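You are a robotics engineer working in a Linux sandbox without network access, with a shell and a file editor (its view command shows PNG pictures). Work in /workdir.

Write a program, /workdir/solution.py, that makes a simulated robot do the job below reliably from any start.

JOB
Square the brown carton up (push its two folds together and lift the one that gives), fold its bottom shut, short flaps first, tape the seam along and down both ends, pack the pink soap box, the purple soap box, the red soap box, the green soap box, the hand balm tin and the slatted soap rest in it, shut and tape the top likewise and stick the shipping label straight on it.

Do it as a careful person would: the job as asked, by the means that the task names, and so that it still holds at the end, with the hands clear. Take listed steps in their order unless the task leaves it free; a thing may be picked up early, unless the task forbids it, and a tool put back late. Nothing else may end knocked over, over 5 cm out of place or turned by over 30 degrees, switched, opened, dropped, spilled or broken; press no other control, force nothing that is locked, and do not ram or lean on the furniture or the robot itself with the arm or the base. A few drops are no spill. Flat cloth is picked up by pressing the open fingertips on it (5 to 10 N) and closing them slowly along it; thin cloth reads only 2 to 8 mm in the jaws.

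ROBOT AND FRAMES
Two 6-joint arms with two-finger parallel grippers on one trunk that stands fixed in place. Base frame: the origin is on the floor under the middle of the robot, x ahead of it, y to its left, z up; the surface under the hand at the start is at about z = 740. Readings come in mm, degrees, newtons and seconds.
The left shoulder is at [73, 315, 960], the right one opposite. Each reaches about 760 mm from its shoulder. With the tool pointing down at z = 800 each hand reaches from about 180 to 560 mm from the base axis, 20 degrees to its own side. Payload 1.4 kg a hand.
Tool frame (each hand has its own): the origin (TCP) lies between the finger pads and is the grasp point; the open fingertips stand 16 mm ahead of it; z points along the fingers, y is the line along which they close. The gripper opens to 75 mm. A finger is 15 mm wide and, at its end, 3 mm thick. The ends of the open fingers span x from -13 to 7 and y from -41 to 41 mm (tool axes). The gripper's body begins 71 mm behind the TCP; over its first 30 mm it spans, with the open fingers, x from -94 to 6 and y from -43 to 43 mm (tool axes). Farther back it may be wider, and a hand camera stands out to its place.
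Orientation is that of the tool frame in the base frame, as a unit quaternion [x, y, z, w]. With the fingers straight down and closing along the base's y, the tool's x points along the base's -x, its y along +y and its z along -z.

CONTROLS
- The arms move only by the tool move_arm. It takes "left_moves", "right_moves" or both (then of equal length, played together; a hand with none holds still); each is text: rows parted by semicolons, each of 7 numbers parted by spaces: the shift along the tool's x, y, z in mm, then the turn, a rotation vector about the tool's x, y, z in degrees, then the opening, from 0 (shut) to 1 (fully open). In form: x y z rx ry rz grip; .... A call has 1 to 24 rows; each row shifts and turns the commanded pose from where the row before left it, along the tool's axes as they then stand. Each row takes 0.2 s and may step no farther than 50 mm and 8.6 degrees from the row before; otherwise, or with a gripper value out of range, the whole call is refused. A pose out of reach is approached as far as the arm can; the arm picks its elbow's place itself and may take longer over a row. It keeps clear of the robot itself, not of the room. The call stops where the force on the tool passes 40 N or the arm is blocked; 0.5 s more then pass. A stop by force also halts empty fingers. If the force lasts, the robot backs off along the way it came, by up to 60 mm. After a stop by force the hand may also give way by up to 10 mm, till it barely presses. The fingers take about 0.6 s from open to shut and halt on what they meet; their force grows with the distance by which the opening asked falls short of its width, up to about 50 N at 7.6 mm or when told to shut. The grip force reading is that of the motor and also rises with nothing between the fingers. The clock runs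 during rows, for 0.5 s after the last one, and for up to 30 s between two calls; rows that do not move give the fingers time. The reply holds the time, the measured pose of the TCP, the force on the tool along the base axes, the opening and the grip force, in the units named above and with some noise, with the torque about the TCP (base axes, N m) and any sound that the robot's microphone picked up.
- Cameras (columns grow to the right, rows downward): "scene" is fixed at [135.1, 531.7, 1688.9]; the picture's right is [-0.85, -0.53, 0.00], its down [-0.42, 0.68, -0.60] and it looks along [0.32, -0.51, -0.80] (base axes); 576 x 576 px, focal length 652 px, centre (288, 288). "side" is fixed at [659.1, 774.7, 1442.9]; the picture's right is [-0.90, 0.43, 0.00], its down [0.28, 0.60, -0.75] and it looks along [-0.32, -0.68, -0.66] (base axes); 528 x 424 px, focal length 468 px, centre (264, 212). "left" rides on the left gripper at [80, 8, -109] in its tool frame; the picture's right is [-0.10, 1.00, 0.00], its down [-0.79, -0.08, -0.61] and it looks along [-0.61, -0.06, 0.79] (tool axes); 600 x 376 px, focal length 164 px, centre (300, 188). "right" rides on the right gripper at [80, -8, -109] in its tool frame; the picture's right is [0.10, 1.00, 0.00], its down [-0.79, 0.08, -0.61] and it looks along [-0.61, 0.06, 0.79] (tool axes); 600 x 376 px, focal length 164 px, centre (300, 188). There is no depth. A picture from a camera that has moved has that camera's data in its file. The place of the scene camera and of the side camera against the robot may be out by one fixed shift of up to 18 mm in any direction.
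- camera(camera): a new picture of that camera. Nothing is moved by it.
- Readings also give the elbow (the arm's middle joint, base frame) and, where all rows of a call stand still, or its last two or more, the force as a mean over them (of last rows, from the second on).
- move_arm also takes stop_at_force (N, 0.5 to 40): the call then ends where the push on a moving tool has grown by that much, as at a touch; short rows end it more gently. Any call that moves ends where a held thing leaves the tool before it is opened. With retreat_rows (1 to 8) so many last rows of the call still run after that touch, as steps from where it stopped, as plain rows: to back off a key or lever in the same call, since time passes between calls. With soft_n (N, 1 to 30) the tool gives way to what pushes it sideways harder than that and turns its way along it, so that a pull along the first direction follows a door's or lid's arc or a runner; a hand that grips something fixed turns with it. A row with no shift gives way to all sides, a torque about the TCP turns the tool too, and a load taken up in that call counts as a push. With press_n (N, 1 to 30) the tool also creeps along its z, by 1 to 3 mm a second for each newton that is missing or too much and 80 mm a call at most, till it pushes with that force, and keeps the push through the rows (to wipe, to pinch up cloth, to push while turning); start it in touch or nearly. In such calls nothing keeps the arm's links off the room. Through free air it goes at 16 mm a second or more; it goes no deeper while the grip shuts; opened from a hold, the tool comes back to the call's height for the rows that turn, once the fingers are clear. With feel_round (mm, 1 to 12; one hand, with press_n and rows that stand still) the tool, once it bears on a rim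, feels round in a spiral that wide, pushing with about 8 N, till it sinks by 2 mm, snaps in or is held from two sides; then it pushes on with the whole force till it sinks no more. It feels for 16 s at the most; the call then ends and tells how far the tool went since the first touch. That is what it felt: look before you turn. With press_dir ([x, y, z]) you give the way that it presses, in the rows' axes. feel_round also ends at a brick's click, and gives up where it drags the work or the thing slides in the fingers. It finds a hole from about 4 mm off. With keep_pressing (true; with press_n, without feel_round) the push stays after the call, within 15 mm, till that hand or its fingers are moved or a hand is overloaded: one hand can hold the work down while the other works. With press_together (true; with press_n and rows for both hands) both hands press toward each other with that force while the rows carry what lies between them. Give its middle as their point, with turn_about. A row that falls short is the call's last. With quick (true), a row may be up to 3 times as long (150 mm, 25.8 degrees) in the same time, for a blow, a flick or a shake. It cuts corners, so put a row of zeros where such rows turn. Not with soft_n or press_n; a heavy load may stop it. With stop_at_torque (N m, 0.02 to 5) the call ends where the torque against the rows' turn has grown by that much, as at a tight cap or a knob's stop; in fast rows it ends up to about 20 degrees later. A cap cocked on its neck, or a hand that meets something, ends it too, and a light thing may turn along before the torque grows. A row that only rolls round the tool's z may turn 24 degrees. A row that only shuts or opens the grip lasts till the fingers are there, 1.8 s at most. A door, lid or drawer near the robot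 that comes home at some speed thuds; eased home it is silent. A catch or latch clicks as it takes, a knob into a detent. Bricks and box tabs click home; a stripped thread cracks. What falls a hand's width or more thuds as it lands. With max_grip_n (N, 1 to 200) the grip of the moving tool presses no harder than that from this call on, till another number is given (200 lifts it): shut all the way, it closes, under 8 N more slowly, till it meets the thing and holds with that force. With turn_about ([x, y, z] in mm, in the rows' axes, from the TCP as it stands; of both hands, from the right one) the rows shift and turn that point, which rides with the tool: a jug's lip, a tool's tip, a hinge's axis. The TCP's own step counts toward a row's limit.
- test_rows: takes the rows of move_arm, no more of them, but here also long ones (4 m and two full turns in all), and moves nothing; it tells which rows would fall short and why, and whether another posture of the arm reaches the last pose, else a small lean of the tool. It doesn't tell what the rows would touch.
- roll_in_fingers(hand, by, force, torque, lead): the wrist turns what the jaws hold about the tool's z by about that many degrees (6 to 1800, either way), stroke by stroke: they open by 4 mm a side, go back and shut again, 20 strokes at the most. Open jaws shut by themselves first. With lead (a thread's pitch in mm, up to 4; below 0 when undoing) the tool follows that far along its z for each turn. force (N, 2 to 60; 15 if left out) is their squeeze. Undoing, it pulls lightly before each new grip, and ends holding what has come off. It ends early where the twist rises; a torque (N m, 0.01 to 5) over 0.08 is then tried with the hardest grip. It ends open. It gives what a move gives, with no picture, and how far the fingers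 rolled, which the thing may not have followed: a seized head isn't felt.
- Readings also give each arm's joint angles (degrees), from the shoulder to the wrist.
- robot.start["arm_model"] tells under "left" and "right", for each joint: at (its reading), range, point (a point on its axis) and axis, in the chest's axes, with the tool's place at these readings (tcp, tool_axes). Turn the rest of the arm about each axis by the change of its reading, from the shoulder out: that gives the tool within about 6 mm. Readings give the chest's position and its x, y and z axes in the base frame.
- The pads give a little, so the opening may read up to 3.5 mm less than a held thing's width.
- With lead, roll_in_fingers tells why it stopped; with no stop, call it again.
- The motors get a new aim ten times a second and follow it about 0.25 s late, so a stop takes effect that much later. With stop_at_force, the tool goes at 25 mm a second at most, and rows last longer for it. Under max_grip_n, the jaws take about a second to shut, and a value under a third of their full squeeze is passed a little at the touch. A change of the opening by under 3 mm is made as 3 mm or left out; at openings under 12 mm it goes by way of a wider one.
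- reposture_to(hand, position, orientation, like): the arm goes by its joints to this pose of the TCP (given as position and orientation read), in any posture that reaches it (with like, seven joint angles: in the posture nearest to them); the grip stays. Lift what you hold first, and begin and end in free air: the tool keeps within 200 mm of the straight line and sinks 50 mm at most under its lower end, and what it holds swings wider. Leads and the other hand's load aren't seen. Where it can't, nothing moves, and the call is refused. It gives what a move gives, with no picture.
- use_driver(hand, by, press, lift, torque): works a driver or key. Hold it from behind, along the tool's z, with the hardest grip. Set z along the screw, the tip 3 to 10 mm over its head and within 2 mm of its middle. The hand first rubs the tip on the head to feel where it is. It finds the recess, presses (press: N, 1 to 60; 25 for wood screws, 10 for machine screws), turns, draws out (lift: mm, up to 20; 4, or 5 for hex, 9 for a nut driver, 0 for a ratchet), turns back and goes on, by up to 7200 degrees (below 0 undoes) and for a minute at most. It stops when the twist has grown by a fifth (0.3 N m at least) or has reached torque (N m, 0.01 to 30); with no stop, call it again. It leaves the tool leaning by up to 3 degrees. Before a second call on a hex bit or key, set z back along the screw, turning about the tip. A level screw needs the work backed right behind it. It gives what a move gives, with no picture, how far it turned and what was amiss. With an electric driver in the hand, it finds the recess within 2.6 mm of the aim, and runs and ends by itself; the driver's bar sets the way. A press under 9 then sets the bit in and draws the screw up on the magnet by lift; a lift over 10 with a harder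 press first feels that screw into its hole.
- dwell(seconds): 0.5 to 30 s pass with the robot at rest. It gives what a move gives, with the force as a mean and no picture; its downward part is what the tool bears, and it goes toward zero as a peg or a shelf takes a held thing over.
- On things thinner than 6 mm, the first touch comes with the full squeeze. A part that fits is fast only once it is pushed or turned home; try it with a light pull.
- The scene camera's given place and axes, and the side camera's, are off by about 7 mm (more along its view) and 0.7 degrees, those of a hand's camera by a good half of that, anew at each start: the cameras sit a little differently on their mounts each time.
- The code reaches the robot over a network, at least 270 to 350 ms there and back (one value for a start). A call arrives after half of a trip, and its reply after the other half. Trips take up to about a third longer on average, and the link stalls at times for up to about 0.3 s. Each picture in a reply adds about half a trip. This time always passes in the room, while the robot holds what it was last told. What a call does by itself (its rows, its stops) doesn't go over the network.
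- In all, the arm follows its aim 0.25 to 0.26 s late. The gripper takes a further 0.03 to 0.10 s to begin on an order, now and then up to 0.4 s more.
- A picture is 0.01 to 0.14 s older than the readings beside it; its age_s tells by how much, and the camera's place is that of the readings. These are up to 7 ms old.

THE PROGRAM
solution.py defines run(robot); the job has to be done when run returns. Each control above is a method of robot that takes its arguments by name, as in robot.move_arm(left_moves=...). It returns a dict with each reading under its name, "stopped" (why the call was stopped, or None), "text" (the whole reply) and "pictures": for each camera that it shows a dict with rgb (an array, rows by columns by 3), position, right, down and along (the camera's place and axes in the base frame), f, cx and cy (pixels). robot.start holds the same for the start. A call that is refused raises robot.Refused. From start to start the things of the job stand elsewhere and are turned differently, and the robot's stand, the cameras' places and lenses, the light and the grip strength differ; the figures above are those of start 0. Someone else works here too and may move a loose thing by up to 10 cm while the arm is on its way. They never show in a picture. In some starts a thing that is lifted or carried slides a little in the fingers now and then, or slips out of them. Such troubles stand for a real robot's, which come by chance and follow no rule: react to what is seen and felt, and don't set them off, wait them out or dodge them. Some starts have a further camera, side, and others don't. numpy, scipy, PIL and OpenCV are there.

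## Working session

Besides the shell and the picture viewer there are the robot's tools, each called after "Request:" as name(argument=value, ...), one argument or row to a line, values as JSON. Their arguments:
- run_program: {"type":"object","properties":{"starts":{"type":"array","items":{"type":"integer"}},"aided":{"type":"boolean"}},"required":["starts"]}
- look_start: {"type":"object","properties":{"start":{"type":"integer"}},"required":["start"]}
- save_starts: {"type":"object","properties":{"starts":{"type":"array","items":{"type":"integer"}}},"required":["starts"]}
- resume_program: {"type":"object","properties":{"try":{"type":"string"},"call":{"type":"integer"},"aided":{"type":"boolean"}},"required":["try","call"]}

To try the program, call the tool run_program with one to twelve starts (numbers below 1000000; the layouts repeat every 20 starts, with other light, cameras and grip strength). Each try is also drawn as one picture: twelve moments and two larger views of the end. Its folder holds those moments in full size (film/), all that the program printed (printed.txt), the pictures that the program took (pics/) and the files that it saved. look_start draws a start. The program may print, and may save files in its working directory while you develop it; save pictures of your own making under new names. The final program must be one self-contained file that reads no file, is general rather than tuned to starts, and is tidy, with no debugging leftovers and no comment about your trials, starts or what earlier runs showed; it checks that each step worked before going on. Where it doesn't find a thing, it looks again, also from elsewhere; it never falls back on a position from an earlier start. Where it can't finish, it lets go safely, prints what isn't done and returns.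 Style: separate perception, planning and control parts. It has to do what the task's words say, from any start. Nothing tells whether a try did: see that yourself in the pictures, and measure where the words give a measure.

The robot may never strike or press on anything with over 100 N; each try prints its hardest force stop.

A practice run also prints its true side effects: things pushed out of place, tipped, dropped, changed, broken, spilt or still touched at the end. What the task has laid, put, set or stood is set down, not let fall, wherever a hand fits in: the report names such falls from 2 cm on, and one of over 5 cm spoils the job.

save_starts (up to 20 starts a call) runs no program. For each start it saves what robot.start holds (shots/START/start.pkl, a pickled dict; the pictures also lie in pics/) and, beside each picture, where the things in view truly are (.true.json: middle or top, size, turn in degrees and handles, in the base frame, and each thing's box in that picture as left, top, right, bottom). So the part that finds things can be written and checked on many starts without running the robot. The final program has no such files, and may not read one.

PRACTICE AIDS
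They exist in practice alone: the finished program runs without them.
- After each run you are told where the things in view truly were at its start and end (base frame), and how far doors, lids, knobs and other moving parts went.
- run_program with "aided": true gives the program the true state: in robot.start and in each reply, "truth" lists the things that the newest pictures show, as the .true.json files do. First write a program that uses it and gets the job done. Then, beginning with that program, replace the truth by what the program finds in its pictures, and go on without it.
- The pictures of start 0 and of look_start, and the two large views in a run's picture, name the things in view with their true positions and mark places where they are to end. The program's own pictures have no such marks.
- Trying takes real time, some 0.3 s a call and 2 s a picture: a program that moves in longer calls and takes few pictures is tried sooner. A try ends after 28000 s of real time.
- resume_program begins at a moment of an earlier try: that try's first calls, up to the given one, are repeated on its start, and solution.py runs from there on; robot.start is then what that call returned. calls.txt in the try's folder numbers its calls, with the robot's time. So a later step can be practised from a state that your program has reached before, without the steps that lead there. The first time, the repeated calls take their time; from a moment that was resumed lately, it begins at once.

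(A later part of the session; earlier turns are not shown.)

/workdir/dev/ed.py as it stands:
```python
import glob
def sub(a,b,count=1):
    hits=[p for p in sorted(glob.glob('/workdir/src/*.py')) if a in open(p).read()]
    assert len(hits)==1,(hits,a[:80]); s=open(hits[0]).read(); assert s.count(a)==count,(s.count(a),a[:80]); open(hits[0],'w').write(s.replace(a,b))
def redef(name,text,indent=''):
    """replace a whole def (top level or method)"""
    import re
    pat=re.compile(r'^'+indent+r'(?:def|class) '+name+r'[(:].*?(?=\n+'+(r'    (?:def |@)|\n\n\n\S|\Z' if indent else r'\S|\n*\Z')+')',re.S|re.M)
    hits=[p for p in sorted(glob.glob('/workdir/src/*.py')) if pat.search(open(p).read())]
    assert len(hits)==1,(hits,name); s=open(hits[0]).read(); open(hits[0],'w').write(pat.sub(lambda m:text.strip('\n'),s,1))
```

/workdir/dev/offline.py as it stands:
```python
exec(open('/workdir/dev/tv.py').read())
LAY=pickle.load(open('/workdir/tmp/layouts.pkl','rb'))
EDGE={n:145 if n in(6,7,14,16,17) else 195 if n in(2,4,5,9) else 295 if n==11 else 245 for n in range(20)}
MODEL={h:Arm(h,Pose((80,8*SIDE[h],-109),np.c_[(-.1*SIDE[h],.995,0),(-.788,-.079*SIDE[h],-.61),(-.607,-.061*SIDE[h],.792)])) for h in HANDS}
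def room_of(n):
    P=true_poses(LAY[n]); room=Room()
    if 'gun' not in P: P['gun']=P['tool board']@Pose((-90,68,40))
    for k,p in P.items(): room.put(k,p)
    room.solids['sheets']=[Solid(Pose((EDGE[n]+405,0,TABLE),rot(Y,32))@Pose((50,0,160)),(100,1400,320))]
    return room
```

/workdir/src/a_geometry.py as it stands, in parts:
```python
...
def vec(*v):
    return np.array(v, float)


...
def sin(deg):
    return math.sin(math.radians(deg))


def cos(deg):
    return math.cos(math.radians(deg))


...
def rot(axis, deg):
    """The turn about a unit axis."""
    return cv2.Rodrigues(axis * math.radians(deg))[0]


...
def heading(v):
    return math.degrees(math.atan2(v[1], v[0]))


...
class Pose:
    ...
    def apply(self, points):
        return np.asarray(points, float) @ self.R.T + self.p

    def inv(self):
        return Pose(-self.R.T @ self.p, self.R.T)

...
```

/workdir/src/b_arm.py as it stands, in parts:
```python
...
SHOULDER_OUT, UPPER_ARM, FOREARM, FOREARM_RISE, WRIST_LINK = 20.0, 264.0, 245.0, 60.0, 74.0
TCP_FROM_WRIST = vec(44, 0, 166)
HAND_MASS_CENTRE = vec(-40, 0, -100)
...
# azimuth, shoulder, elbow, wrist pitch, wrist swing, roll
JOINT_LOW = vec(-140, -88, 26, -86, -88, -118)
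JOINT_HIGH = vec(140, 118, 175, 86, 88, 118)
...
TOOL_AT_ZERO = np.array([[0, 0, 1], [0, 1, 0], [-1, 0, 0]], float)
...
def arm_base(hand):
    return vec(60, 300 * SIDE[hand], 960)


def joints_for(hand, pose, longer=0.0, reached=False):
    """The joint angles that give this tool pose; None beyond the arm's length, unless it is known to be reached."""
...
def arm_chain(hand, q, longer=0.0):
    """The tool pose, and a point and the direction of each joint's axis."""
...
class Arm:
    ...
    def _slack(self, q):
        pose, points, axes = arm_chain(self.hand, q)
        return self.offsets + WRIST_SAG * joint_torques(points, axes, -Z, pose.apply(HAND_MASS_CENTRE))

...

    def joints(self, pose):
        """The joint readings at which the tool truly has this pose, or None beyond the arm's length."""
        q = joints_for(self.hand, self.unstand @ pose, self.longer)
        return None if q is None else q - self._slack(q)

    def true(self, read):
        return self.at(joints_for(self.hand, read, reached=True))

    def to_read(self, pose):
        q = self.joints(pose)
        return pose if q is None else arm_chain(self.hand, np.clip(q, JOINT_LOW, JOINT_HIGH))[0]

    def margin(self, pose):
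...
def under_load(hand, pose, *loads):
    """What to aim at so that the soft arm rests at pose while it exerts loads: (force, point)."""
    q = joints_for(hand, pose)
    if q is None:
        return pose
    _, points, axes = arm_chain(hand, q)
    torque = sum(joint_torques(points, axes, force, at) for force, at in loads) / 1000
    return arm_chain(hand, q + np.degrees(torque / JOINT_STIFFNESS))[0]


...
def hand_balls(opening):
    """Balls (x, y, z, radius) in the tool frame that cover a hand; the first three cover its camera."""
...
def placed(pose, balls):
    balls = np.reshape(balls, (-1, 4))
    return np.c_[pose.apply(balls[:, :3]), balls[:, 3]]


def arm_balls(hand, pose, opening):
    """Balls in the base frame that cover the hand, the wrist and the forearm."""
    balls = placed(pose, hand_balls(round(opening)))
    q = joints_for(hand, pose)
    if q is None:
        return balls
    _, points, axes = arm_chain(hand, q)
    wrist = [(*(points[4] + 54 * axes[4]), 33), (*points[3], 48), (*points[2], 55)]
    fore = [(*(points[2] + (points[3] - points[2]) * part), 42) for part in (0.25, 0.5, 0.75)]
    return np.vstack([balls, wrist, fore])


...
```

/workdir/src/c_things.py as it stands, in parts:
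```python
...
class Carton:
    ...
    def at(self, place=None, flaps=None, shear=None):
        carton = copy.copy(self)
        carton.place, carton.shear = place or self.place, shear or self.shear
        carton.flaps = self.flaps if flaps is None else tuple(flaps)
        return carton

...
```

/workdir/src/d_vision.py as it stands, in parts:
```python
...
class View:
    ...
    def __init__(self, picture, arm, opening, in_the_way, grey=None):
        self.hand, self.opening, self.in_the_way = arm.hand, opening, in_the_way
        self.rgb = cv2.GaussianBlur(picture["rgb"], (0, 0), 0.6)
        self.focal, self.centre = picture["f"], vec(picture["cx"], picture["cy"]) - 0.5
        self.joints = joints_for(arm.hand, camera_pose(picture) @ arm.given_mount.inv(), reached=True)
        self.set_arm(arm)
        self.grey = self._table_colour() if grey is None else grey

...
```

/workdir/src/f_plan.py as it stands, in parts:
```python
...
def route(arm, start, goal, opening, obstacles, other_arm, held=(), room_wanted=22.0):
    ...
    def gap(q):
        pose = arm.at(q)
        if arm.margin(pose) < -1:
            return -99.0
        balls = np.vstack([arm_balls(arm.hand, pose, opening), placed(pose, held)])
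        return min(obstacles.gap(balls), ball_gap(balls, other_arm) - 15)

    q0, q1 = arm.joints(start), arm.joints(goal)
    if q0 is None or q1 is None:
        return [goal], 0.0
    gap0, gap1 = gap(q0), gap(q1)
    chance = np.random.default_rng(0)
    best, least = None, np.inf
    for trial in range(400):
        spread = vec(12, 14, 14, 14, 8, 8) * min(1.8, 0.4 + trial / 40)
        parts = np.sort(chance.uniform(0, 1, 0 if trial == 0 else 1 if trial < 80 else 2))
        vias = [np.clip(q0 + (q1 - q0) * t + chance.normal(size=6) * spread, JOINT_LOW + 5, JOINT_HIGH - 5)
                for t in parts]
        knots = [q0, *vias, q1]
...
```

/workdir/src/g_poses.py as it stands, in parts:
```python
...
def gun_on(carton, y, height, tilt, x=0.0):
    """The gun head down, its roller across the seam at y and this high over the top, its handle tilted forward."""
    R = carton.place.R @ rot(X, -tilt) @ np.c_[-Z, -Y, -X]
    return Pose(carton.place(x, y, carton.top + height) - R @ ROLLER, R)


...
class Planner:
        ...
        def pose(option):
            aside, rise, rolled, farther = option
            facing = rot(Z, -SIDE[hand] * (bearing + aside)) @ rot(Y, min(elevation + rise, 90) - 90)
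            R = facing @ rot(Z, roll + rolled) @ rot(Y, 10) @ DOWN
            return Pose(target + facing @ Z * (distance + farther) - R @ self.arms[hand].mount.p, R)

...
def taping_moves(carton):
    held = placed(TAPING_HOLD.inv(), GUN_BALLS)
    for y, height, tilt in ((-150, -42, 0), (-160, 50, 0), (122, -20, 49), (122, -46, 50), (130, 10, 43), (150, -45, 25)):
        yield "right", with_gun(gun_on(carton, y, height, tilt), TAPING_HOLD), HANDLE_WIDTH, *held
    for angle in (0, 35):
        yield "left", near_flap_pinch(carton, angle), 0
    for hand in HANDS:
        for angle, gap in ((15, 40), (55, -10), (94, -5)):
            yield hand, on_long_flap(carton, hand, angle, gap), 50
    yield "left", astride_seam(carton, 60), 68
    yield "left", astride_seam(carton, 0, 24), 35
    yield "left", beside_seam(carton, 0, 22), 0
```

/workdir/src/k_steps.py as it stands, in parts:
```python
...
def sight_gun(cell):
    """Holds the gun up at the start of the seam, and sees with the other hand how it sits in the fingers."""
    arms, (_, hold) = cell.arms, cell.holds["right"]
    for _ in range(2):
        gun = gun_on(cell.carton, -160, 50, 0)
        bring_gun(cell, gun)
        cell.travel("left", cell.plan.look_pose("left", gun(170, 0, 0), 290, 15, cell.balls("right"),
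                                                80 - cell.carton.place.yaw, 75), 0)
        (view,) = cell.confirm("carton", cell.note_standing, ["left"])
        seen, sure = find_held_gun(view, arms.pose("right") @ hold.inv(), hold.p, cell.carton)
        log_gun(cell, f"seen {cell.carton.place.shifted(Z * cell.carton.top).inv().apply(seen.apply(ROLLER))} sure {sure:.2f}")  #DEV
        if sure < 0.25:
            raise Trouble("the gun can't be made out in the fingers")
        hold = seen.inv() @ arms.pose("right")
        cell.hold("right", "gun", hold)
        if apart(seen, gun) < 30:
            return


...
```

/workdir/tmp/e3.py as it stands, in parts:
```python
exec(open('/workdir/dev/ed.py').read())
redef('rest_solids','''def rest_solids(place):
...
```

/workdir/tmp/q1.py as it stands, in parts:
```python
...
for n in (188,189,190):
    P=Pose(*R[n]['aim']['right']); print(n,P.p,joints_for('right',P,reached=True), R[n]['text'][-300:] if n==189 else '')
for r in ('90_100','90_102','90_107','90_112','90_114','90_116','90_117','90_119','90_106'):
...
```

```bash
cd /workdir; for s in 100 102 107 112 114 116 117 119; do echo "#### $s"; grep -B5 -A1 "has been moved" runs/090_start$s/log.txt | grep -v "^--" | cut -c1-150 | sed 's/  */ /g' | grep -v "^ flaps\|^==\|pick" | head -42; done
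```

```text
#### 100
 tumble right to (330,0,-6.0) 1.00
 lying (381,-21,-8.9) shear 91 sure 0.37
 [77] TRUE (377,-23,-9.0) z87 up[ 4.1 0.4 56.8] BBF=11 FBF=4 shear 89.0
 lying (509,71,-26.7) shear 92 sure 0.13
 [77] TRUE (377,-23,-9.0) z87 up[ 4.1 0.4 56.8] BBF=11 FBF=4 shear 89.0
!! [77] Trouble('the carton has been moved') ['stand_up:1921', 'tumble:1934']
 [78] TRUE trouble (377,-23,-9.0) z87 up[ 4.2 0.4 56.8] BBF=11 FBF=4 shear 89.0
 red soap box (456,338,3.1) z11 up1 sure 0.92 err [-2.7 0. 0.1] z26
 standing (364,1,-35.6) flaps [-1. -0. -1. -2.] sh 90.8 sure 0.52
 [374] TRUE (365,2,-34.6) z52 up[57. -0. -0.2] flaps -0 0 1 1 shear 87.6
 standing (364,0,-35.5) flaps [-1. -0. -0. -2.] sh 90.8 sure 0.36
 [374] TRUE (365,2,-34.6) z52 up[57. -0. -0.2] flaps -0 0 1 1 shear 87.6
!! [374] Trouble('the carton has been moved') ['step:2407', 'pack:2396']
 [375] TRUE trouble (365,2,-34.6) z52 up[57. -0. -0.2] flaps -0 0 1 1 shear 87.6
 [402] TRUE (365,2,-34.6) z52 up[57. -0. -0.2] flaps -0 0 1 1 shear 87.6
 red soap box (335,-35,54.8) z39 up1 sure 0.96 err [-2.1 -2.1 -0.2] z54
 green soap box (400,260,2.1) z11 up1 sure 1.00 err [-3.3 -1.2 0.1] z26
 [413] TRUE trouble (366,2,-34.9) z52 up[57. 0.3 -0. ] flaps ? 0 1 1 shear 87.6
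#### 102
 tumble left to (345,0,6.0) 0.96
 lying (372,-14,-4.1) shear 93 sure 0.53
 [91] TRUE (372,-13,-3.8) z86 up[ 2.8 -1.6 56.9] BBF=6 FBF=3 shear 94.8
 lying (441,-44,-9.8) shear 96 sure 0.35
 [91] TRUE (372,-13,-3.8) z86 up[ 2.8 -1.6 56.9] BBF=6 FBF=3 shear 94.8
!! [91] Trouble('the carton has been moved') ['stand_up:1921', 'tumble:1934']
 [92] TRUE trouble (372,-13,-3.8) z86 up[ 2.8 -1.6 56.9] BBF=6 FBF=3 shear 94.8
#### 107
#### 112
 purple soap box (475,240,77.1) z11 up1 sure 0.99 err [-3.5 -0.7 0.1] z26
 standing (375,42,-24.1) flaps [-1. 0. -4. 3.] sh 91.7 sure 0.55
 [336] TRUE (376,43,-23.0) z52 up[57. -0. 0.2] flaps -0 0 0 1 shear None
 standing (375,42,-24.1) flaps [-1. 0. -4. 3.] sh 91.7 sure 0.55
 [336] TRUE (376,43,-23.0) z52 up[57. -0. 0.2] flaps -0 0 0 1 shear None
!! [336] Trouble('the carton has been moved') ['step:2407', 'pack:2396']
 [337] TRUE trouble (376,43,-23.0) z52 up[57. -0. 0.2] flaps -0 0 0 1 shear None
 green soap box (501,350,73.5) z11 up1 sure 0.98 err [-5.3 -1.1 0.5] z26
 standing (375,42,-23.9) flaps [-1. 1. -4. 2.] sh 92.4 sure 0.53
 [400] TRUE (376,43,-23.0) z52 up[57. -0. 0.2] flaps -0 0 0 1 shear None
 standing (375,42,-23.9) flaps [-2. 1. -4. 1.] sh 92.9 sure 0.53
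 [400] TRUE (376,43,-23.0) z52 up[57. -0. 0.2] flaps -0 0 0 1 shear None
!! [400] Trouble('the carton has been moved') ['step:2407', 'pack:2396']
 [401] TRUE trouble (376,43,-23.0) z52 up[57. -0. 0.2] flaps -0 0 0 1 shear None
 green soap box (295,361,-58.9) z0 up1 sure 1.00 err [-5.2 -0.3 1.1] z15
 standing (374,42,-23.7) flaps [-0. 1. -4. 1.] sh 92.4 sure 0.55
 [428] TRUE (376,43,-23.0) z52 up[57. -0. 0.2] flaps -0 0 0 1 shear None
 standing (374,42,-23.8) flaps [-0. 1. -4. 2.] sh 92.0 sure 0.53
 [428] TRUE (376,43,-23.0) z52 up[57. -0. 0.2] flaps -0 0 0 1 shear None
!! [428] Trouble('the carton has been moved') ['step:2407', 'pack:2396']
 [429] TRUE trouble (376,43,-23.0) z52 up[57. -0. 0.2] flaps -0 0 0 1 shear None
#### 114
 [329] TRUE (389,-14,-29.2) z52 up[57. 0.1 -0.2] flaps 0 1 1 1 shear 87.6
 pink soap box (356,-64,61.1) z8 up1 sure 0.73 err [-5.5 -9.7 0.1] z23
 purple soap box (280,398,-86.9) z11 up1 sure 0.82 err [-2.4 -2.3 0.1] z26
 [341] TRUE trouble (389,-14,-29.2) z52 up[57. 0. -0.2] flaps 0 1 1 1 shear 87.6
 [698] pinched tip [-39.2 1.3 12.3] w0.0 label [ 3.8 -0.5 10. ] yaw 0.4 tilt 0 z [826.0, 846.0]
 standing (403,-12,117.4) flaps [83. 88. 82. 82.] sh 90.6 sure 0.54
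 [705] TRUE (402,-12,-62.6) z52 up[57. 0. -0.] flaps 90 90 90 90 shear 89.9
 standing (403,-12,117.4) flaps [83. 88. 82. 82.] sh 90.6 sure 0.54
 [705] TRUE (402,-12,-62.6) z52 up[57. 0. -0.] flaps 90 90 90 90 shear 89.9
!! [705] Trouble('the carton has been moved') ['stick_label:2477', 'lay_label:2449']
 [706] TRUE trouble (402,-12,-62.6) z52 up[57. 0. -0.] flaps 90 90 90 90 shear 89.9
#### 116
 standing (364,16,-29.3) flaps [88. 89. 90. 90.] sh 92.1 sure 0.43
 [475] TRUE (365,17,-29.6) z52 up[57. 0. -0.1] flaps -0 1 0 1 shear 88.0
 slatted soap rest (530,165,61.1) z-0 up1 sure 0.51 err [-1.1 -5.6 9.1] z16
 slatted soap rest (530,165,61.2) z-0 up1 sure 0.51 err [-1.1 -5.6 9.2] z16
 [480] TRUE trouble (366,17,-29.6) z52 up[57. -0.1 0.1] flaps ? ? 0 1 shear None
 standing (365,16,-29.6) flaps [48. 48. 86. 87.] sh 92.3 sure 0.40
 standing (365,16,-29.7) flaps [91. 89. 90. 90.] sh 92.4 sure 0.40
 [491] TRUE (365,17,-29.6) z52 up[57. 0. -0.1] flaps -0 1 0 1 shear 88.0
 slatted soap rest (530,166,61.3) z-0 up1 sure 0.57 err [-1.4 -5.4 9.3] z16
 [496] TRUE trouble (366,17,-29.6) z52 up[57. -0.1 0.1] flaps ? ? 0 1 shear None
 standing (364,16,-29.4) flaps [44. 44. 86. 84.] sh 92.1 sure 0.41
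 standing (364,16,-29.3) flaps [89. 89. 90. 90.] sh 92.1 sure 0.41
 [507] TRUE (365,17,-29.6) z52 up[57. 0. -0.1] flaps -0 1 0 1 shear 88.0
 slatted soap rest (530,166,61.8) z-0 up1 sure 0.69 err [-1.3 -5.4 9.8] z16
 [512] TRUE trouble (366,17,-29.6) z52 up[57. -0.1 0.1] flaps ? ? 0 1 shear None
 standing (364,16,-29.4) flaps [88. 88. 90. 89.] sh 92.3 sure 0.46
 [522] TRUE (365,17,-29.6) z52 up[57. 0. -0.1] flaps -0 1 0 1 shear 88.0
 slatted soap rest (530,165,60.9) z-0 up1 sure 0.39 err [-1.5 -5.7 8.9] z16
 slatted soap rest (521,169,64.0) z-0 up1 sure 0.34 err [-10.4 -1.6 12. ] z16
 [527] TRUE trouble (366,17,-29.6) z52 up[57. -0.1 0.1] flaps ? ? 0 1 shear None
#### 117
 route right short 6
 lying (353,2,-8.1) shear 94 sure 0.37
 [88] TRUE (349,-2,-7.9) z87 up[ 3.7 2.3 56.8] BBF=12 FBF=4 shear None
 lying (353,2,-8.1) shear 95 sure 0.37
 [88] TRUE (349,-2,-7.9) z87 up[ 3.7 2.3 56.8] BBF=12 FBF=4 shear None
!! [88] Trouble('the carton has been moved') ['stand_up:1921', 'tumble:1934']
 [89] TRUE trouble (349,-2,-7.9) z87 up[ 3.7 2.3 56.8] BBF=12 FBF=4 shear None
 route right short 3
 lying (351,-6,-8.4) shear 75 sure 0.37
 [101] TRUE (346,-18,-8.7) z86 up[ 3.7 6.9 56.5] BBF=9 FBF=4 shear None
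 lying (363,21,-24.8) shear 82 sure 0.27
 [101] TRUE (346,-18,-8.7) z86 up[ 3.7 6.9 56.5] BBF=9 FBF=4 shear None
!! [101] Trouble('the carton has been moved') ['stand_up:1921', 'tumble:1934']
 [102] TRUE trouble (346,-18,-8.7) z86 up[ 3.7 6.9 56.5] BBF=9 FBF=4 shear None
 [754] pinched tip [-42.2 3.1 7. ] w0.1 label [7.3 0.2 7. ] yaw -0.3 tilt 0 z [826.0, 841.0]
 standing (410,38,125.3) flaps [70. 87. 82. 82.] sh 91.0 sure 0.50
 [761] TRUE (409,36,-53.7) z52 up[57. 0. 0.] flaps 90 90 90 90 shear 89.9
 standing (410,38,125.3) flaps [70. 87. 82. 82.] sh 91.0 sure 0.50
 [761] TRUE (409,36,-53.7) z52 up[57. 0. 0.] flaps 90 90 90 90 shear 89.9
!! [761] Trouble('the carton has been moved') ['stick_label:2477', 'lay_label:2449']
 [762] TRUE trouble (409,36,-53.7) z52 up[57. 0. 0.] flaps 90 90 90 90 shear 89.9
 [768] TRUE (409,36,-53.7) z52 up[57. 0. 0.] flaps 90 90 90 90 shear 89.9
 standing (411,37,125.3) flaps [83. 86. 82. 82.] sh 90.9 sure 0.54
 [772] TRUE (409,36,-53.7) z52 up[57. 0. 0.] flaps 90 90 90 90 shear 89.9
 standing (348,123,126.0) flaps [90. 81. 84. 84.] sh 88.9 sure 0.80
 [772] TRUE (409,36,-53.7) z52 up[57. 0. 0.] flaps 90 90 90 90 shear 89.9
!! [772] Trouble('the carton has been moved') ['stick_label:2477', 'lay_label:2449']
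 [773] TRUE trouble (409,36,-53.7) z52 up[57. 0. 0.] flaps 90 90 90 90 shear 89.9
 [779] TRUE (409,36,-53.6) z52 up[57. 0.1 0. ] flaps 90 90 90 90 shear None
 standing (410,36,125.4) flaps [83. 86. 84. 89.] sh 92.1 sure 0.51
 [783] TRUE (409,36,-53.7) z52 up[57. 0. 0.] flaps 90 90 90 90 shear 89.9
 standing (346,121,125.8) flaps [89. 83. 84. 89.] sh 90.3 sure 0.81
 [783] TRUE (409,36,-53.7) z52 up[57. 0. 0.] flaps 90 90 90 90 shear 89.9
!! [783] Trouble('the carton has been moved') ['stick_label:2477', 'lay_label:2449']
 [784] TRUE trouble (409,36,-53.7) z52 up[57. 0. 0.] flaps 90 90 90 90 shear 89.9
 [790] TRUE (409,36,-53.6) z52 up[57. 0.1 0. ] flaps 90 90 90 90 shear None
 standing (410,36,125.4) flaps [83. 86. 83. 89.] sh 92.0 sure 0.50
 [794] TRUE (409,36,-53.7) z52 up[57. 0. 0.] flaps 90 90 90 90 shear 89.9
 standing (346,121,125.8) flaps [89. 83. 84. 90.] sh 90.3 sure 0.77
 [794] TRUE (409,36,-53.7) z52 up[57. 0. 0.] flaps 90 90 90 90 shear 89.9
!! [794] Trouble('the carton has been moved') ['stick_label:2477', 'lay_label:2449']
 [795] TRUE trouble (409,36,-53.7) z52 up[57. 0. 0.] flaps 90 90 90 90 shear 89.9
#### 119
```

```bash
cd /workdir; cat src/j_steps.py
```

```text
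# --------------------------------------------------------------------------------------
# Control: the steps of the job
# --------------------------------------------------------------------------------------
def survey(cell):
    """Looks over the bench from many postures, to find the things and how the arms truly stand."""
    cell.room.solids["unknown"] = [Solid(Pose((450, 0, TABLE + 55)), (700, 1400, 90)),
                                   Solid(Pose((700, 0, 900), rot(Y, SHEET_LEAN)), (100, 900, 500))]
    cell.park("left")
    views = []
    for hand in reversed(HANDS):
        for pose in survey_poses(hand):
            cell.travel(hand, pose, 0)
            views.append(cell.view(hand))
        cell.park(hand)
    cell.room.remove("unknown")
    sure = map_bench(views, cell.arms.model, cell.room)
    log("   sure", np.array(sure) * 10); log_things(cell)  #DEV
    if min(sure) < 0.3:
        raise Trouble("not all things on the bench can be made out")
    cell.shear, cell.gun_home = FLAT_SHEAR, cell.room.poses["gun"]


def look_at_lying(cell, shears):
    middle = cell.room.poses["carton"](0, -80 * cos(cell.shear), 80 * sin(cell.shear))
    cell.look_for("carton", middle, functools.partial(cell.note_carton, shears=shears))
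    return cell.room.poses["carton"]


def slide_flat(cell):
    """Draws the flat carton under two fingertips to where there is room to open it."""
    arms = cell.arms
    for _ in range(3):
        flat = cell.room.poses["carton"]
        goal = cell.plan.opening_place(flat)
        log("   slide to", fp(goal))  #DEV
        if apart(goal, flat) < 1:
            return
        for hand in HANDS:
            cell.travel(hand, on_flat(flat, hand, 90), 0)
        cell.confirm("carton", cell.note_lying, HANDS)
        arms.move({hand: on_flat(flat, hand, 26) for hand in HANDS}, step=25)
        level = {hand: cell.touch(hand, on_flat(flat, hand, -3)).apply(PUSH_TIP)[2] - TABLE for hand in HANDS}
        drag = 3.5 * unit(goal.p - flat.p + 1e-3 * X)
        arms.move({hand: [on_flat(flat, hand, level[hand], -7 * Z), on_flat(goal, hand, level[hand], drag - 7 * Z),
                          on_flat(goal, hand, level[hand], -7 * Z), on_flat(goal, hand, 90)] for hand in HANDS}, step=10)
        cell.set_lying(goal, FLAT_SHEAR)
        if not cell.note_lying([cell.view(hand) for hand in HANDS], 90):
            look_at_lying(cell, (FLAT_SHEAR,))


def reach_folds(cell):
    """Brings a fingertip down beside each fold. Gives the push, and the heights at which the tips meet the table."""
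    arms, push = cell.arms, cell.plan.fold_push(cell.room.poses["carton"])[0]
    log("   push at", fp(push.place), push.tilt)  #DEV
    fold_y, fold_z = right_fold(cell.shear, 0)
    cell.travel("left", push.left(FOLD_LEFT + 15, 110, lean=8), push.OPENING["left"])
    cell.travel("right", push.right(fold_y - 15, fold_z + 100), push.OPENING["right"])
    cell.confirm("carton", cell.note_lying, HANDS)
    push, levels = cell.plan.fold_push(cell.room.poses["carton"])[0], {}
    beside = {"left": lambda z: push.left(FOLD_LEFT + 9, z, lean=8), "right": lambda z: push.right(fold_y - 6, z)}
    for hand in HANDS if cell.shear < 12 else ["left"]:
        arms.go(hand, [beside[hand](40), beside[hand](14)], step=25)
        levels[hand] = push.tip(hand, cell.touch(hand, beside[hand](-12)))[2]
        log("   level", hand, push.tip(hand, arms.pose(hand)))  #DEV
        if levels[hand] > 3:
            raise Trouble("a fingertip doesn't get down to the table")
    arms.go("right", beside["right"](levels.get("right", fold_z - 20) + 6), step=25)
    return push, levels


def open_folds(cell, push, levels):
    """Pushes the folds together at the height of their creases and lifts the right one, till the carton is half open."""
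    arms, low = cell.arms, levels["left"] + 1.5

    def squeeze(force, y, z):
        arms.move({"left": push.left(FOLD_LEFT - 2, low, force), "right": push.right(y, z, force)}, step=8)
        log(f"   push {force} y {y:.0f} z {z:.0f}", *(push.tip(h, arms.pose(h)) for h in HANDS))  #DEV
        return push.tip("left", arms.pose("left"))[1] - push.tip("right", arms.pose("right"))[1]

    for height in (7, 8.5, 5.5):
        level = levels["right"] + height
        squeeze(0, FOLD_RIGHT - 8, level)
        for force, lift in ((0, 0), (8, 0), (SQUEEZE, 0), (SQUEEZE, 15), (SQUEEZE, 30)):
            if squeeze(force, FOLD_RIGHT - 5, level + lift) < FOLD_LEFT - FOLD_RIGHT - 24 - 0.6 * force:
                raise Trouble("a fingertip slid over a fold")
        for shear, force in ((20, 25), (30, 18), (45, 11)):
            span = squeeze(force, *right_fold(shear, shear / 5 - 4))
        truth(cell, "45")  #DEV
        if span < 340:
            return
        for force, lift in ((8, 60), (8, 20), (4, 0)):
            squeeze(force, FOLD_RIGHT - 5, level + lift)
    raise Trouble("the carton doesn't give")


def raise_walls(cell, push, low):
    """Pushes the half open carton on till it leans the other way, and toward the middle of the bench."""
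    arms, aside = cell.arms, sidestep(push.place)

    def squeeze(shear, force, rise, lean, shift=0.0):
        y, z = right_fold(max(shear, cell.shear), 6)
        arms.move({"left": push.left(FOLD_LEFT - shift, low + rise, force, lean), "right": push.right(y - shift, z, force)},
                  step=10)
        log(f"   raise {shear} {push.shear(*map(arms.pose, HANDS)):.0f}", *(push.tip(h, arms.pose(h)) for h in HANDS))  #DEV
        return push.shear(*map(arms.pose, HANDS))

    squeeze(60, 7, 0, 22)
    squeeze(65, 6, 12, 22)
    squeeze(82, 5, 13, 30, aside)
    push.place, push.tilt = push.place @ Pose(-aside * Y), 10
    cell.set_lying(cell.room.poses["carton"] @ Pose(-aside * Y), 90)
    if not any(squeeze(99, force, 13, 37) > 99 for force in (3, 5, 7, 9)):
        raise Trouble("the carton doesn't come square")
    truth(cell, "up")  #DEV


def square_up(cell):
    """Opens the flat carton, and bends it well past square so that it springs back to square."""
    arms = cell.arms
    if cell.shear >= 80:
        return
    if cell.shear < 12:
        slide_flat(cell)
    push, levels = reach_folds(cell)
    if cell.shear < 12:
        open_folds(cell, push, levels)
    raise_walls(cell, push, levels["left"] + 1.5)
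    arms.go("right", push.right(*right_fold(106, 10), 2, down=9), step=5)
    arms.go("left", [push.left(FOLD_LEFT + 35, 40, lean=40), push.left(FOLD_LEFT + 135, 140)], step=25)
    truth(cell, "held")  #DEV
    arms.go("right", [push.right(*right_fold(shear, 10), down=down) for shear, down in ((115, 7), (126, 4))], step=10)
    arms.go("right", [push.right(*right_fold(shear, 10)) for shear in (135, 143)], stop_at_force=12)
    arms.dwell(8)
    truth(cell, "over")  #DEV
    arms.go("right", [push.right(*right_fold(shear, 2)) for shear in (130, 120, 110, 100, 90)]
            + [push.right(*right_fold(85, -50))], step=15)
    look_at_lying(cell, (87,))
    if cell.shear < 80:
        raise Trouble("the carton sprang back")


def push_away(cell, by):
    """Pushes the lying tube away from the robot."""
    tube = cell.room.poses["carton"]
    cell.park("right")
    cell.travel("left", behind_flap(tube, 12, 45), 0)
    cell.arms.go("left", [behind_flap(tube, 12), behind_flap(tube, -by), behind_flap(tube, 12 - by),
                          behind_flap(tube, 12 - by, 45)], step=10)
    cell.set_lying(tube @ Pose(by * X), cell.shear)
    look_at_lying(cell, (cell.shear,))


def stand_up(cell):
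    """Stands the squared carton on its top flaps, bottom up."""
    if not cell.carton:
        square_up(cell)
        tumble(cell)
    cell.shear = None


def tumble(cell):
    arms, carton = cell.arms, Carton(Pose(), on_flaps=True)
    carton = carton.at(cell.plan.folding_place(carton))
    if cell.room.poses["carton"].p[0] < 350:
        push_away(cell, 380 - cell.room.poses["carton"].p[0])
    hand, way, ease = cell.plan.tumble(cell.room.poses["carton"], carton.place)
    log("   tumble", hand, "to", fp(carton.place), f"{ease:.2f}")  #DEV
    cell.park(other(hand))
    cell.travel(hand, way[0], 60)
    cell.confirm("carton", cell.note_lying, [hand])
    arms.go(hand, way[1], step=15)
    cell.pinch(hand, "flap", 1.5, 6)
    truth(cell, "pinched")  #DEV
    cell.carton_may_be = [carton]
    arms.go(hand, way[2:-2], step=20, turn=6)
    truth(cell, "hanging")  #DEV
    arms.go(hand, way[-2], step=8)
    arms.grip(hand, 30)
    arms.go(hand, way[-1], step=25)
    cell.set_standing(carton)
    cell.look_at_carton()


def push_flaps(cell, which, pose, opening, stages):
    """Folds two flaps at once, by stages counted from where each one rests. Each hand aims ahead by as much as it lags."""
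    arms, carton = cell.arms, cell.carton
    lead = {hand: np.zeros(3) for hand in HANDS}

    def angle(hand, stage):
        return stage + carton.flaps[which[hand]] * max(0, 1 - stage / 90)

    for hand in HANDS:
        cell.travel(hand, pose(carton, hand, angle(hand, 0), 40).shifted(15 * Z), opening)
    cell.confirm("carton", cell.note_standing, HANDS)
    arms.move({hand: pose(carton, hand, angle(hand, 0), 16) for hand in HANDS})
    for last, stage in zip((0, *stages), stages):
        axes = {hand: carton.flap(which[hand], angle(hand, stage)).R for hand in HANDS}
        arms.move({hand: [pose(carton, hand, angle(hand, part)).shifted(axes[hand] @ lead[hand])
                          for part in ((last + stage) / 2, stage)] for hand in HANDS}, step=15)
        for hand in HANDS:
            lag = pose(carton, hand, angle(hand, stage)).apply(PUSH_TIP) - arms.pose(hand).apply(PUSH_TIP)
            lead[hand] += axes[hand].T @ lag * (1 if stage < 45 else 0.7)
            lead[hand] *= min(1, 35 / np.linalg.norm(lead[hand]))
    log(f"   flaps {stage}", *lead.values()); truth(cell, "")  #DEV


def push_short_flaps(cell, *last_stages):
    push_flaps(cell, SHORT_OF, on_short_flap, 20, (15, 27, 40, 55, 72, *last_stages))


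def twist_far_flap(cell, meanwhile=lambda: None):
    """Folds the far long flap over the short ones, far enough to keep them down."""
    arms, carton = cell.arms, cell.carton
    arms.go("right", far_flap_pinch(carton, carton.flaps[FAR]), 45, step=25)
    cell.pinch("right", "flap", 1.5, 6)
    arms.go("right", [far_flap_pinch(carton, angle) for angle in (15, 30, 45)], turn=5)
    truth(cell, "t45")  #DEV
    meanwhile()
    arms.go("right", far_flap_pinch(carton, 60), turn=5)
    arms.dwell(5)
    truth(cell, "t60")  #DEV
    let_go_of_flap(cell, "right", far_flap_pinch(carton, 34))
    cell.set_standing(carton.at(flaps=(0, 31, *np.maximum(carton.flaps[2:], 85))))
    flaps = cell.look_at_flaps()
    if flaps[FAR] < 20 or min(flaps[2:]) < 70:
        raise Trouble("the long flap doesn't keep the short ones down")


def overbend_short_flaps(cell):
    """Bends the empty carton's short flaps right in, so that they stay level by themselves."""
    make_room(cell, folding_moves, move_to_fold)
    arms, carton = cell.arms, cell.carton
    push_short_flaps(cell, 91, 115, 140, OVERBEND)
    arms.dwell(4)
    arms.move({hand: [on_short_flap(carton, hand, angle, 3) for angle in (140, 115, 90, 65, 40)] for hand in HANDS}, step=25)
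    cell.set_standing(carton.at(flaps=(0, 0, 92, 92)))
    if min(cell.look_at_flaps()[2:]) < 83:
        raise Trouble("the short flaps sprang back")


def fold_over_short_flaps(cell):
    if cell.carton.flaps[FAR] < 24:
        cell.park("left")
        cell.travel("right", far_flap_pinch(cell.carton, cell.carton.flaps[FAR]) @ Pose(-60 * Z), 45)
        cell.confirm("carton", cell.note_standing, ["right"])
        twist_far_flap(cell)


def hold_and_fold_over(cell):
    """Folds the full carton's short flaps in, and holds both with one hand till a long flap lies over them."""
    make_room(cell, folding_moves, move_to_fold)
    arms, carton = cell.arms, cell.carton
    push_short_flaps(cell, 91)
    arms.move({"right": arms.aim("right").shifted(carton.place.R @ (25 * X)),
               "left": across_short_flaps(carton, 47, 3, 28, (4, 0), x=-5)}, {"left": 0}, step=15)
    arms.go("left", [across_short_flaps(carton, y, height, lean) for y, height, lean in ((22, 7, 28), (-47, 9, 30), (-47, 1, 32))],
            step=15)
    arms.go("left", across_short_flaps(carton, -47, -1, 38, (4, 4)), turn=4)
    truth(cell, "bar")  #DEV
    pressing = arms.pose("right")
    arms.go("right", [pressing.shifted(carton.place.R @ away) for away in ((0, -25, 30), (0, -70, 100))], step=25)
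    arms.go("right", far_flap_pinch(carton, 0) @ Pose(-60 * Z), 45, step=25)
    away = [across_short_flaps(carton, *pose) for pose in ((-42, 18, 36), (0, 32, 34), (35, 100, 30, (0, 0), -30))]
    twist_far_flap(cell, lambda: arms.go("left", away, step=25))


def carry(cell, goal):
    """Takes the standing carton by its near flap to goal, and keeps hold of the flap."""
    arms, carton = cell.arms, cell.carton
    hold = near_flap_pinch(carton, carton.flaps[NEAR])
    cell.park("right")
    cell.travel("left", hold @ Pose(-60 * Z), 45)
    cell.confirm("carton", cell.note_standing, ["left"])
    cell.carton_may_be = [carton.at(carton.place.toward(goal, part)) for part in (0.5, 1)]
    arms.go("left", hold, step=25)
    cell.pinch("left", "flap", 1.5, 6)
    arms.go("left", [near_flap_pinch(carton.at(carton.place.toward(goal, part).shifted(2 * Z)), 0)
                     for part in np.linspace(0, 1.03, 9)[1:]], step=20, turn=5)
    cell.set_standing(carton.at(goal))
    arms.go("left", near_flap_pinch(cell.carton, 0))
    truth(cell, "carried")  #DEV


def make_room(cell, moves, move_carton):
    """Has the carton moved if the moves to come can't be made where it stands."""
    if cell.plan.ease(moves(cell.carton), cell.room.obstacles("table", "carton", *GOODS)) < 0:
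        log("   make room")  #DEV
        move_carton(cell)


def let_go_of_flap(cell, hand, pinch):
    cell.arms.go(hand, pinch)
    cell.arms.grip(hand, 24)
    cell.arms.go(hand, pinch @ Pose(-70 * Z))


def turn_to_tape(cell):
    """Takes the carton to where it is taped, and bends its near flap over the crease's stiff start."""
    goal = cell.plan.taping_place(cell.carton)
    log("   taping place", fp(goal))  #DEV
    carry(cell, goal)
    cell.arms.go("left", [near_flap_pinch(cell.carton, angle) for angle in (12, 24, 35)], turn=5)
    cell.arms.dwell(3)
    truth(cell, "t35")  #DEV
    let_go_of_flap(cell, "left", near_flap_pinch(cell.carton, 20))
    cell.set_standing(cell.carton.at(flaps=(18, 26, 84, 84)))
    cell.look_at_carton()


def fold_long_flaps(cell):
    """Presses both long flaps down, so that they spring back no more than halfway."""
    arms, carton = cell.arms, cell.carton
    push_flaps(cell, LONG_OF, on_long_flap, 50, (12, 25, 40, 57, 76, 94))
    arms.dwell(8)
    arms.move({hand: [arms.pose(hand).shifted(up * Z) for up in (10, 65)] for hand in HANDS}, step=20)
    cell.set_standing(carton.at(flaps=(51, 51, 87, 87)))
    if min(cell.look_at_flaps()[:2]) < 42:
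        raise Trouble("the long flaps sprang back")
```

```bash
cd /workdir; python3 - <<'E'
exec(open('/workdir/dev/ed.py').read())
redef('joints_for','''def joints_for(hand, pose, longer=0.0, longest=STRAIGHT):
    """The joint angles that give this tool pose, or come nearest to it with the wrist no farther out than longest."""
    wrist = pose.apply(-TCP_FROM_WRIST) - arm_base(hand)
    azimuth = heading(wrist)
    R = rot(Z, -azimuth) @ pose.R
    swing = np.degrees(np.arcsin(max(-1, min(1, R[1, 2]))))
    pitch = heading((R[0, 2], -R[2, 2]))
    out = math.hypot(*wrist[:2]) - SHOULDER_OUT - longer - WRIST_LINK * cos(pitch)
    up = wrist[2] + WRIST_LINK * sin(pitch)
    fore, span = math.hypot(FOREARM, FOREARM_RISE), max(40, min(longest, math.hypot(out, up)))
    rise = heading((out, up))
    upper = rise + math.degrees(math.acos(min(1, (UPPER_ARM ** 2 + span ** 2 - fore ** 2) / (2 * UPPER_ARM * span))))
    lower = heading((span * cos(rise) - UPPER_ARM * cos(upper), span * sin(rise) - UPPER_ARM * sin(upper)))
    lower -= heading((FOREARM, FOREARM_RISE))
    roll = heading(((rot(Y, pitch) @ rot(Z, swing) @ TOOL_AT_ZERO).T @ R)[:, 0])
    return vec(azimuth, 90 - upper, upper - lower, pitch + lower, swing, roll)
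''')
sub('''TCP_FROM_WRIST = vec(44, 0, 166)''','''STRAIGHT, STRETCHED = 516.3, 510.0  # shoulder to wrist: a straight elbow may flip over, so it is never asked for
TCP_FROM_WRIST = vec(44, 0, 166)''')
sub('vec(-140, -88, 26, -86, -88, -118)','vec(-140, -88, 30, -86, -88, -118)')
sub('''    def joints(self, pose):
        """The joint readings at which the tool truly has this pose, or None beyond the arm's length."""
        q = joints_for(self.hand, self.unstand @ pose, self.longer)
        return None if q is None else q - self._slack(q)

    def true(self, read):
        return self.at(joints_for(self.hand, read, reached=True))

    def to_read(self, pose):
        q = self.joints(pose)
        return pose if q is None else arm_chain(self.hand, np.clip(q, JOINT_LOW, JOINT_HIGH))[0]
''','''    def joints(self, pose, longest=STRETCHED):
        """The joint readings at which the tool truly has this pose, or comes nearest to it."""
        q = joints_for(self.hand, self.unstand @ pose, self.longer, longest)
        return q - self._slack(q)

    def true(self, read):
        return self.at(joints_for(self.hand, read))

    def to_read(self, pose):
        return arm_chain(self.hand, np.clip(self.joints(pose), JOINT_LOW, JOINT_HIGH))[0]
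''')
sub('''        q = self.joints(pose)
        return -99.0 if q is None else min((q - JOINT_LOW).min(), (JOINT_HIGH - q).min())''','''        q = self.joints(pose, STRAIGHT)
        return min((q - JOINT_LOW).min(), (JOINT_HIGH - q).min())''')
sub('''    q = joints_for(hand, pose)
    if q is None:
        return pose
    _, points''','''    q = joints_for(hand, pose)
    _, points''')
sub('''    balls = placed(pose, hand_balls(round(opening)))
    q = joints_for(hand, pose)
    if q is None:
        return balls
    _, points, axes = arm_chain(hand, q)
''','''    _, points, axes = arm_chain(hand, joints_for(hand, pose))
''')
sub('return np.vstack([balls, wrist, fore])','return np.vstack([placed(pose, hand_balls(round(opening))), wrist, fore])')
sub('''    if q0 is None or q1 is None:
        return [goal], 0.0
''','')
sub('arm.given_mount.inv(), reached=True)','arm.given_mount.inv())')
sub('gun = gun_on(cell.carton, -160, 50, 0)','gun = gun_on(cell.carton, -154, 42, 0)')
sub('(-160, 50, 0), (122, -20, 49)','(-154, 42, 0), (122, -20, 49)')
E
grep -n "reached\|is None" src/*.py dev/dryrun.py dev/rec.py | cut -c1-170; ./mk; (time ./dr) 2>&1 | tail -30
```

```text
src/a_geometry.py:69:        self.R = np.eye(3) if R is None else np.array(R, float)
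src/b_arm.py:70:        self.errors = np.zeros(len(self.SPREAD)) if errors is None else errors
src/c_things.py:60:        self.solids[name] = SHAPES[name](pose) if solids is None else solids
src/c_things.py:125:        carton.flaps = self.flaps if flaps is None else tuple(flaps)
src/d_vision.py:24:    border = cv2.BORDER_REPLICATE if outside is None else cv2.BORDER_CONSTANT
src/d_vision.py:43:        self.grey = self._table_colour() if grey is None else grey
src/d_vision.py:78:        rgb = self.rgb if pixels is None else sample(self.rgb, pixels)
src/d_vision.py:189:        off[:count] = 0 if start is None else (start - usual) / spread
src/h_arms.py:76:        return self.move({hand: way}, None if opening is None else {hand: opening}, **options)
src/y_dev.py:8:    if D.f is None: D.f=open('log.txt','w')
src/y_dev.py:59:    if C is not None and lw is not None and lw<75 or C is None:
src/y_dev.py:80:    return '' if T is None else f"err {np.r_[P.p[:2]-T.p[:2],wrap(P.yaw-T.yaw,180)]} z{T.p[2]-TABLE:.0f}"
0 | fold_long_f m-0 g99 a27 | fetch_gun m-0 g9to a36 | tape_seam m-0 g2to a20 | tape_seam m10 g2to a18 | 505s
1 | fold_long_f m-0 g99 a27 | fetch_gun m-0 g9to a44 | tape_seam m-0 g1to a20 | tape_seam m10 g1to a15 | 503s
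2 | fold_long_f m-0 g99 a27 | fetch_gun m-0 g9to a50 | tape_seam m-0 g2to a20 | tape_seam m10 g2to a18 | 527s
3 | fold_long_f m-0 g99 a27 | fetch_gun m-0 g9to a36 | tape_seam m-0 g1to a20 | tape_seam m10 g1to a15 | 516s
4 | tape_seam m8 g2to a20 | tape_seam m10 g2to a15 | stick_label m4 g-3fe a61 | 512s
5 | fold_long_f m-0 g99 a27 | fetch_gun m-0 g9to a38 | tape_seam m-0 g2to a16 | tape_seam m10 g2to a15 | stick_label m2 g-3la a57 | 507s
6 | tape_seam m10 g1to a23 | tape_seam m10 g1to a18 | 525s
7 | square_up m10 g0ro a94 | tape_seam m10 g1to a23 | tape_seam m10 g1to a18 | 534s
8 | fold_long_f m-0 g99 a27 | fetch_gun m-0 g9to a37 | tape_seam m-0 g0to a16 | tape_seam m10 g0to a15 | stick_label m3 g-3la a57 | 510s
9 | fold_long_f m-0 g99 a27 | fetch_gun m-0 g9to a48 | tape_seam m-0 g2to a20 | tape_seam m10 g1to a18 | 519s
10 | fold_long_f m-0 g99 a27 | fetch_gun m-0 g9to a50 | tape_seam m-0 g1to a20 | tape_seam m10 g1to a18 | 503s
11 | fold_long_f m-0 g99 a27 | fetch_gun m-0 g9to a38 | tape_seam m-0 g1to a16 | tape_seam m10 g1to a18 | 508s
12 | fold_long_f m-0 g99 a27 | fetch_gun m-0 g9to a40 | tape_seam m-0 g1to a20 | tape_seam m10 g2to a18 | 516s
13 | fold_long_f m-0 g99 a27 | fetch_gun m-0 g9to a41 | tape_seam m-0 g1to a20 | tape_seam m10 g1to a15 | 505s
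14 | tape_seam m10 g2to a19 | tape_seam m10 g2to a19 | 534s
15 | fold_long_f m-0 g99 a27 | fetch_gun m-0 g9to a38 | tape_seam m-0 g2to a20 | pack the sl m13 g5go a90 | tape_seam m10 g2to a18 | 515s
16 | tape_seam m10 g2to a23 | tape_seam m10 g-4ro a16 | turn_to_lab m13 g49ro a4 | stick_label m10 g-3la a11 | 538s
17 | square_up m10 g-1ro a93 | stand_up m6 g1ro a99 | tape_seam m10 g2to a19 | tape_seam m10 g2to a18 | 535s
18 | fold_long_f m-0 g99 a27 | fetch_gun m-0 g9to a41 | tape_seam m-0 g1to a20 | tape_seam m10 g1to a15 | 500s
19 | fold_long_f m-0 g99 a27 | fetch_gun m-0 g9to a36 | tape_seam m-0 g1to a20 | tape_seam m10 g2to a15 | 513s

real	1m17.761s
user	2m33.520s
sys	0m0.119s
```

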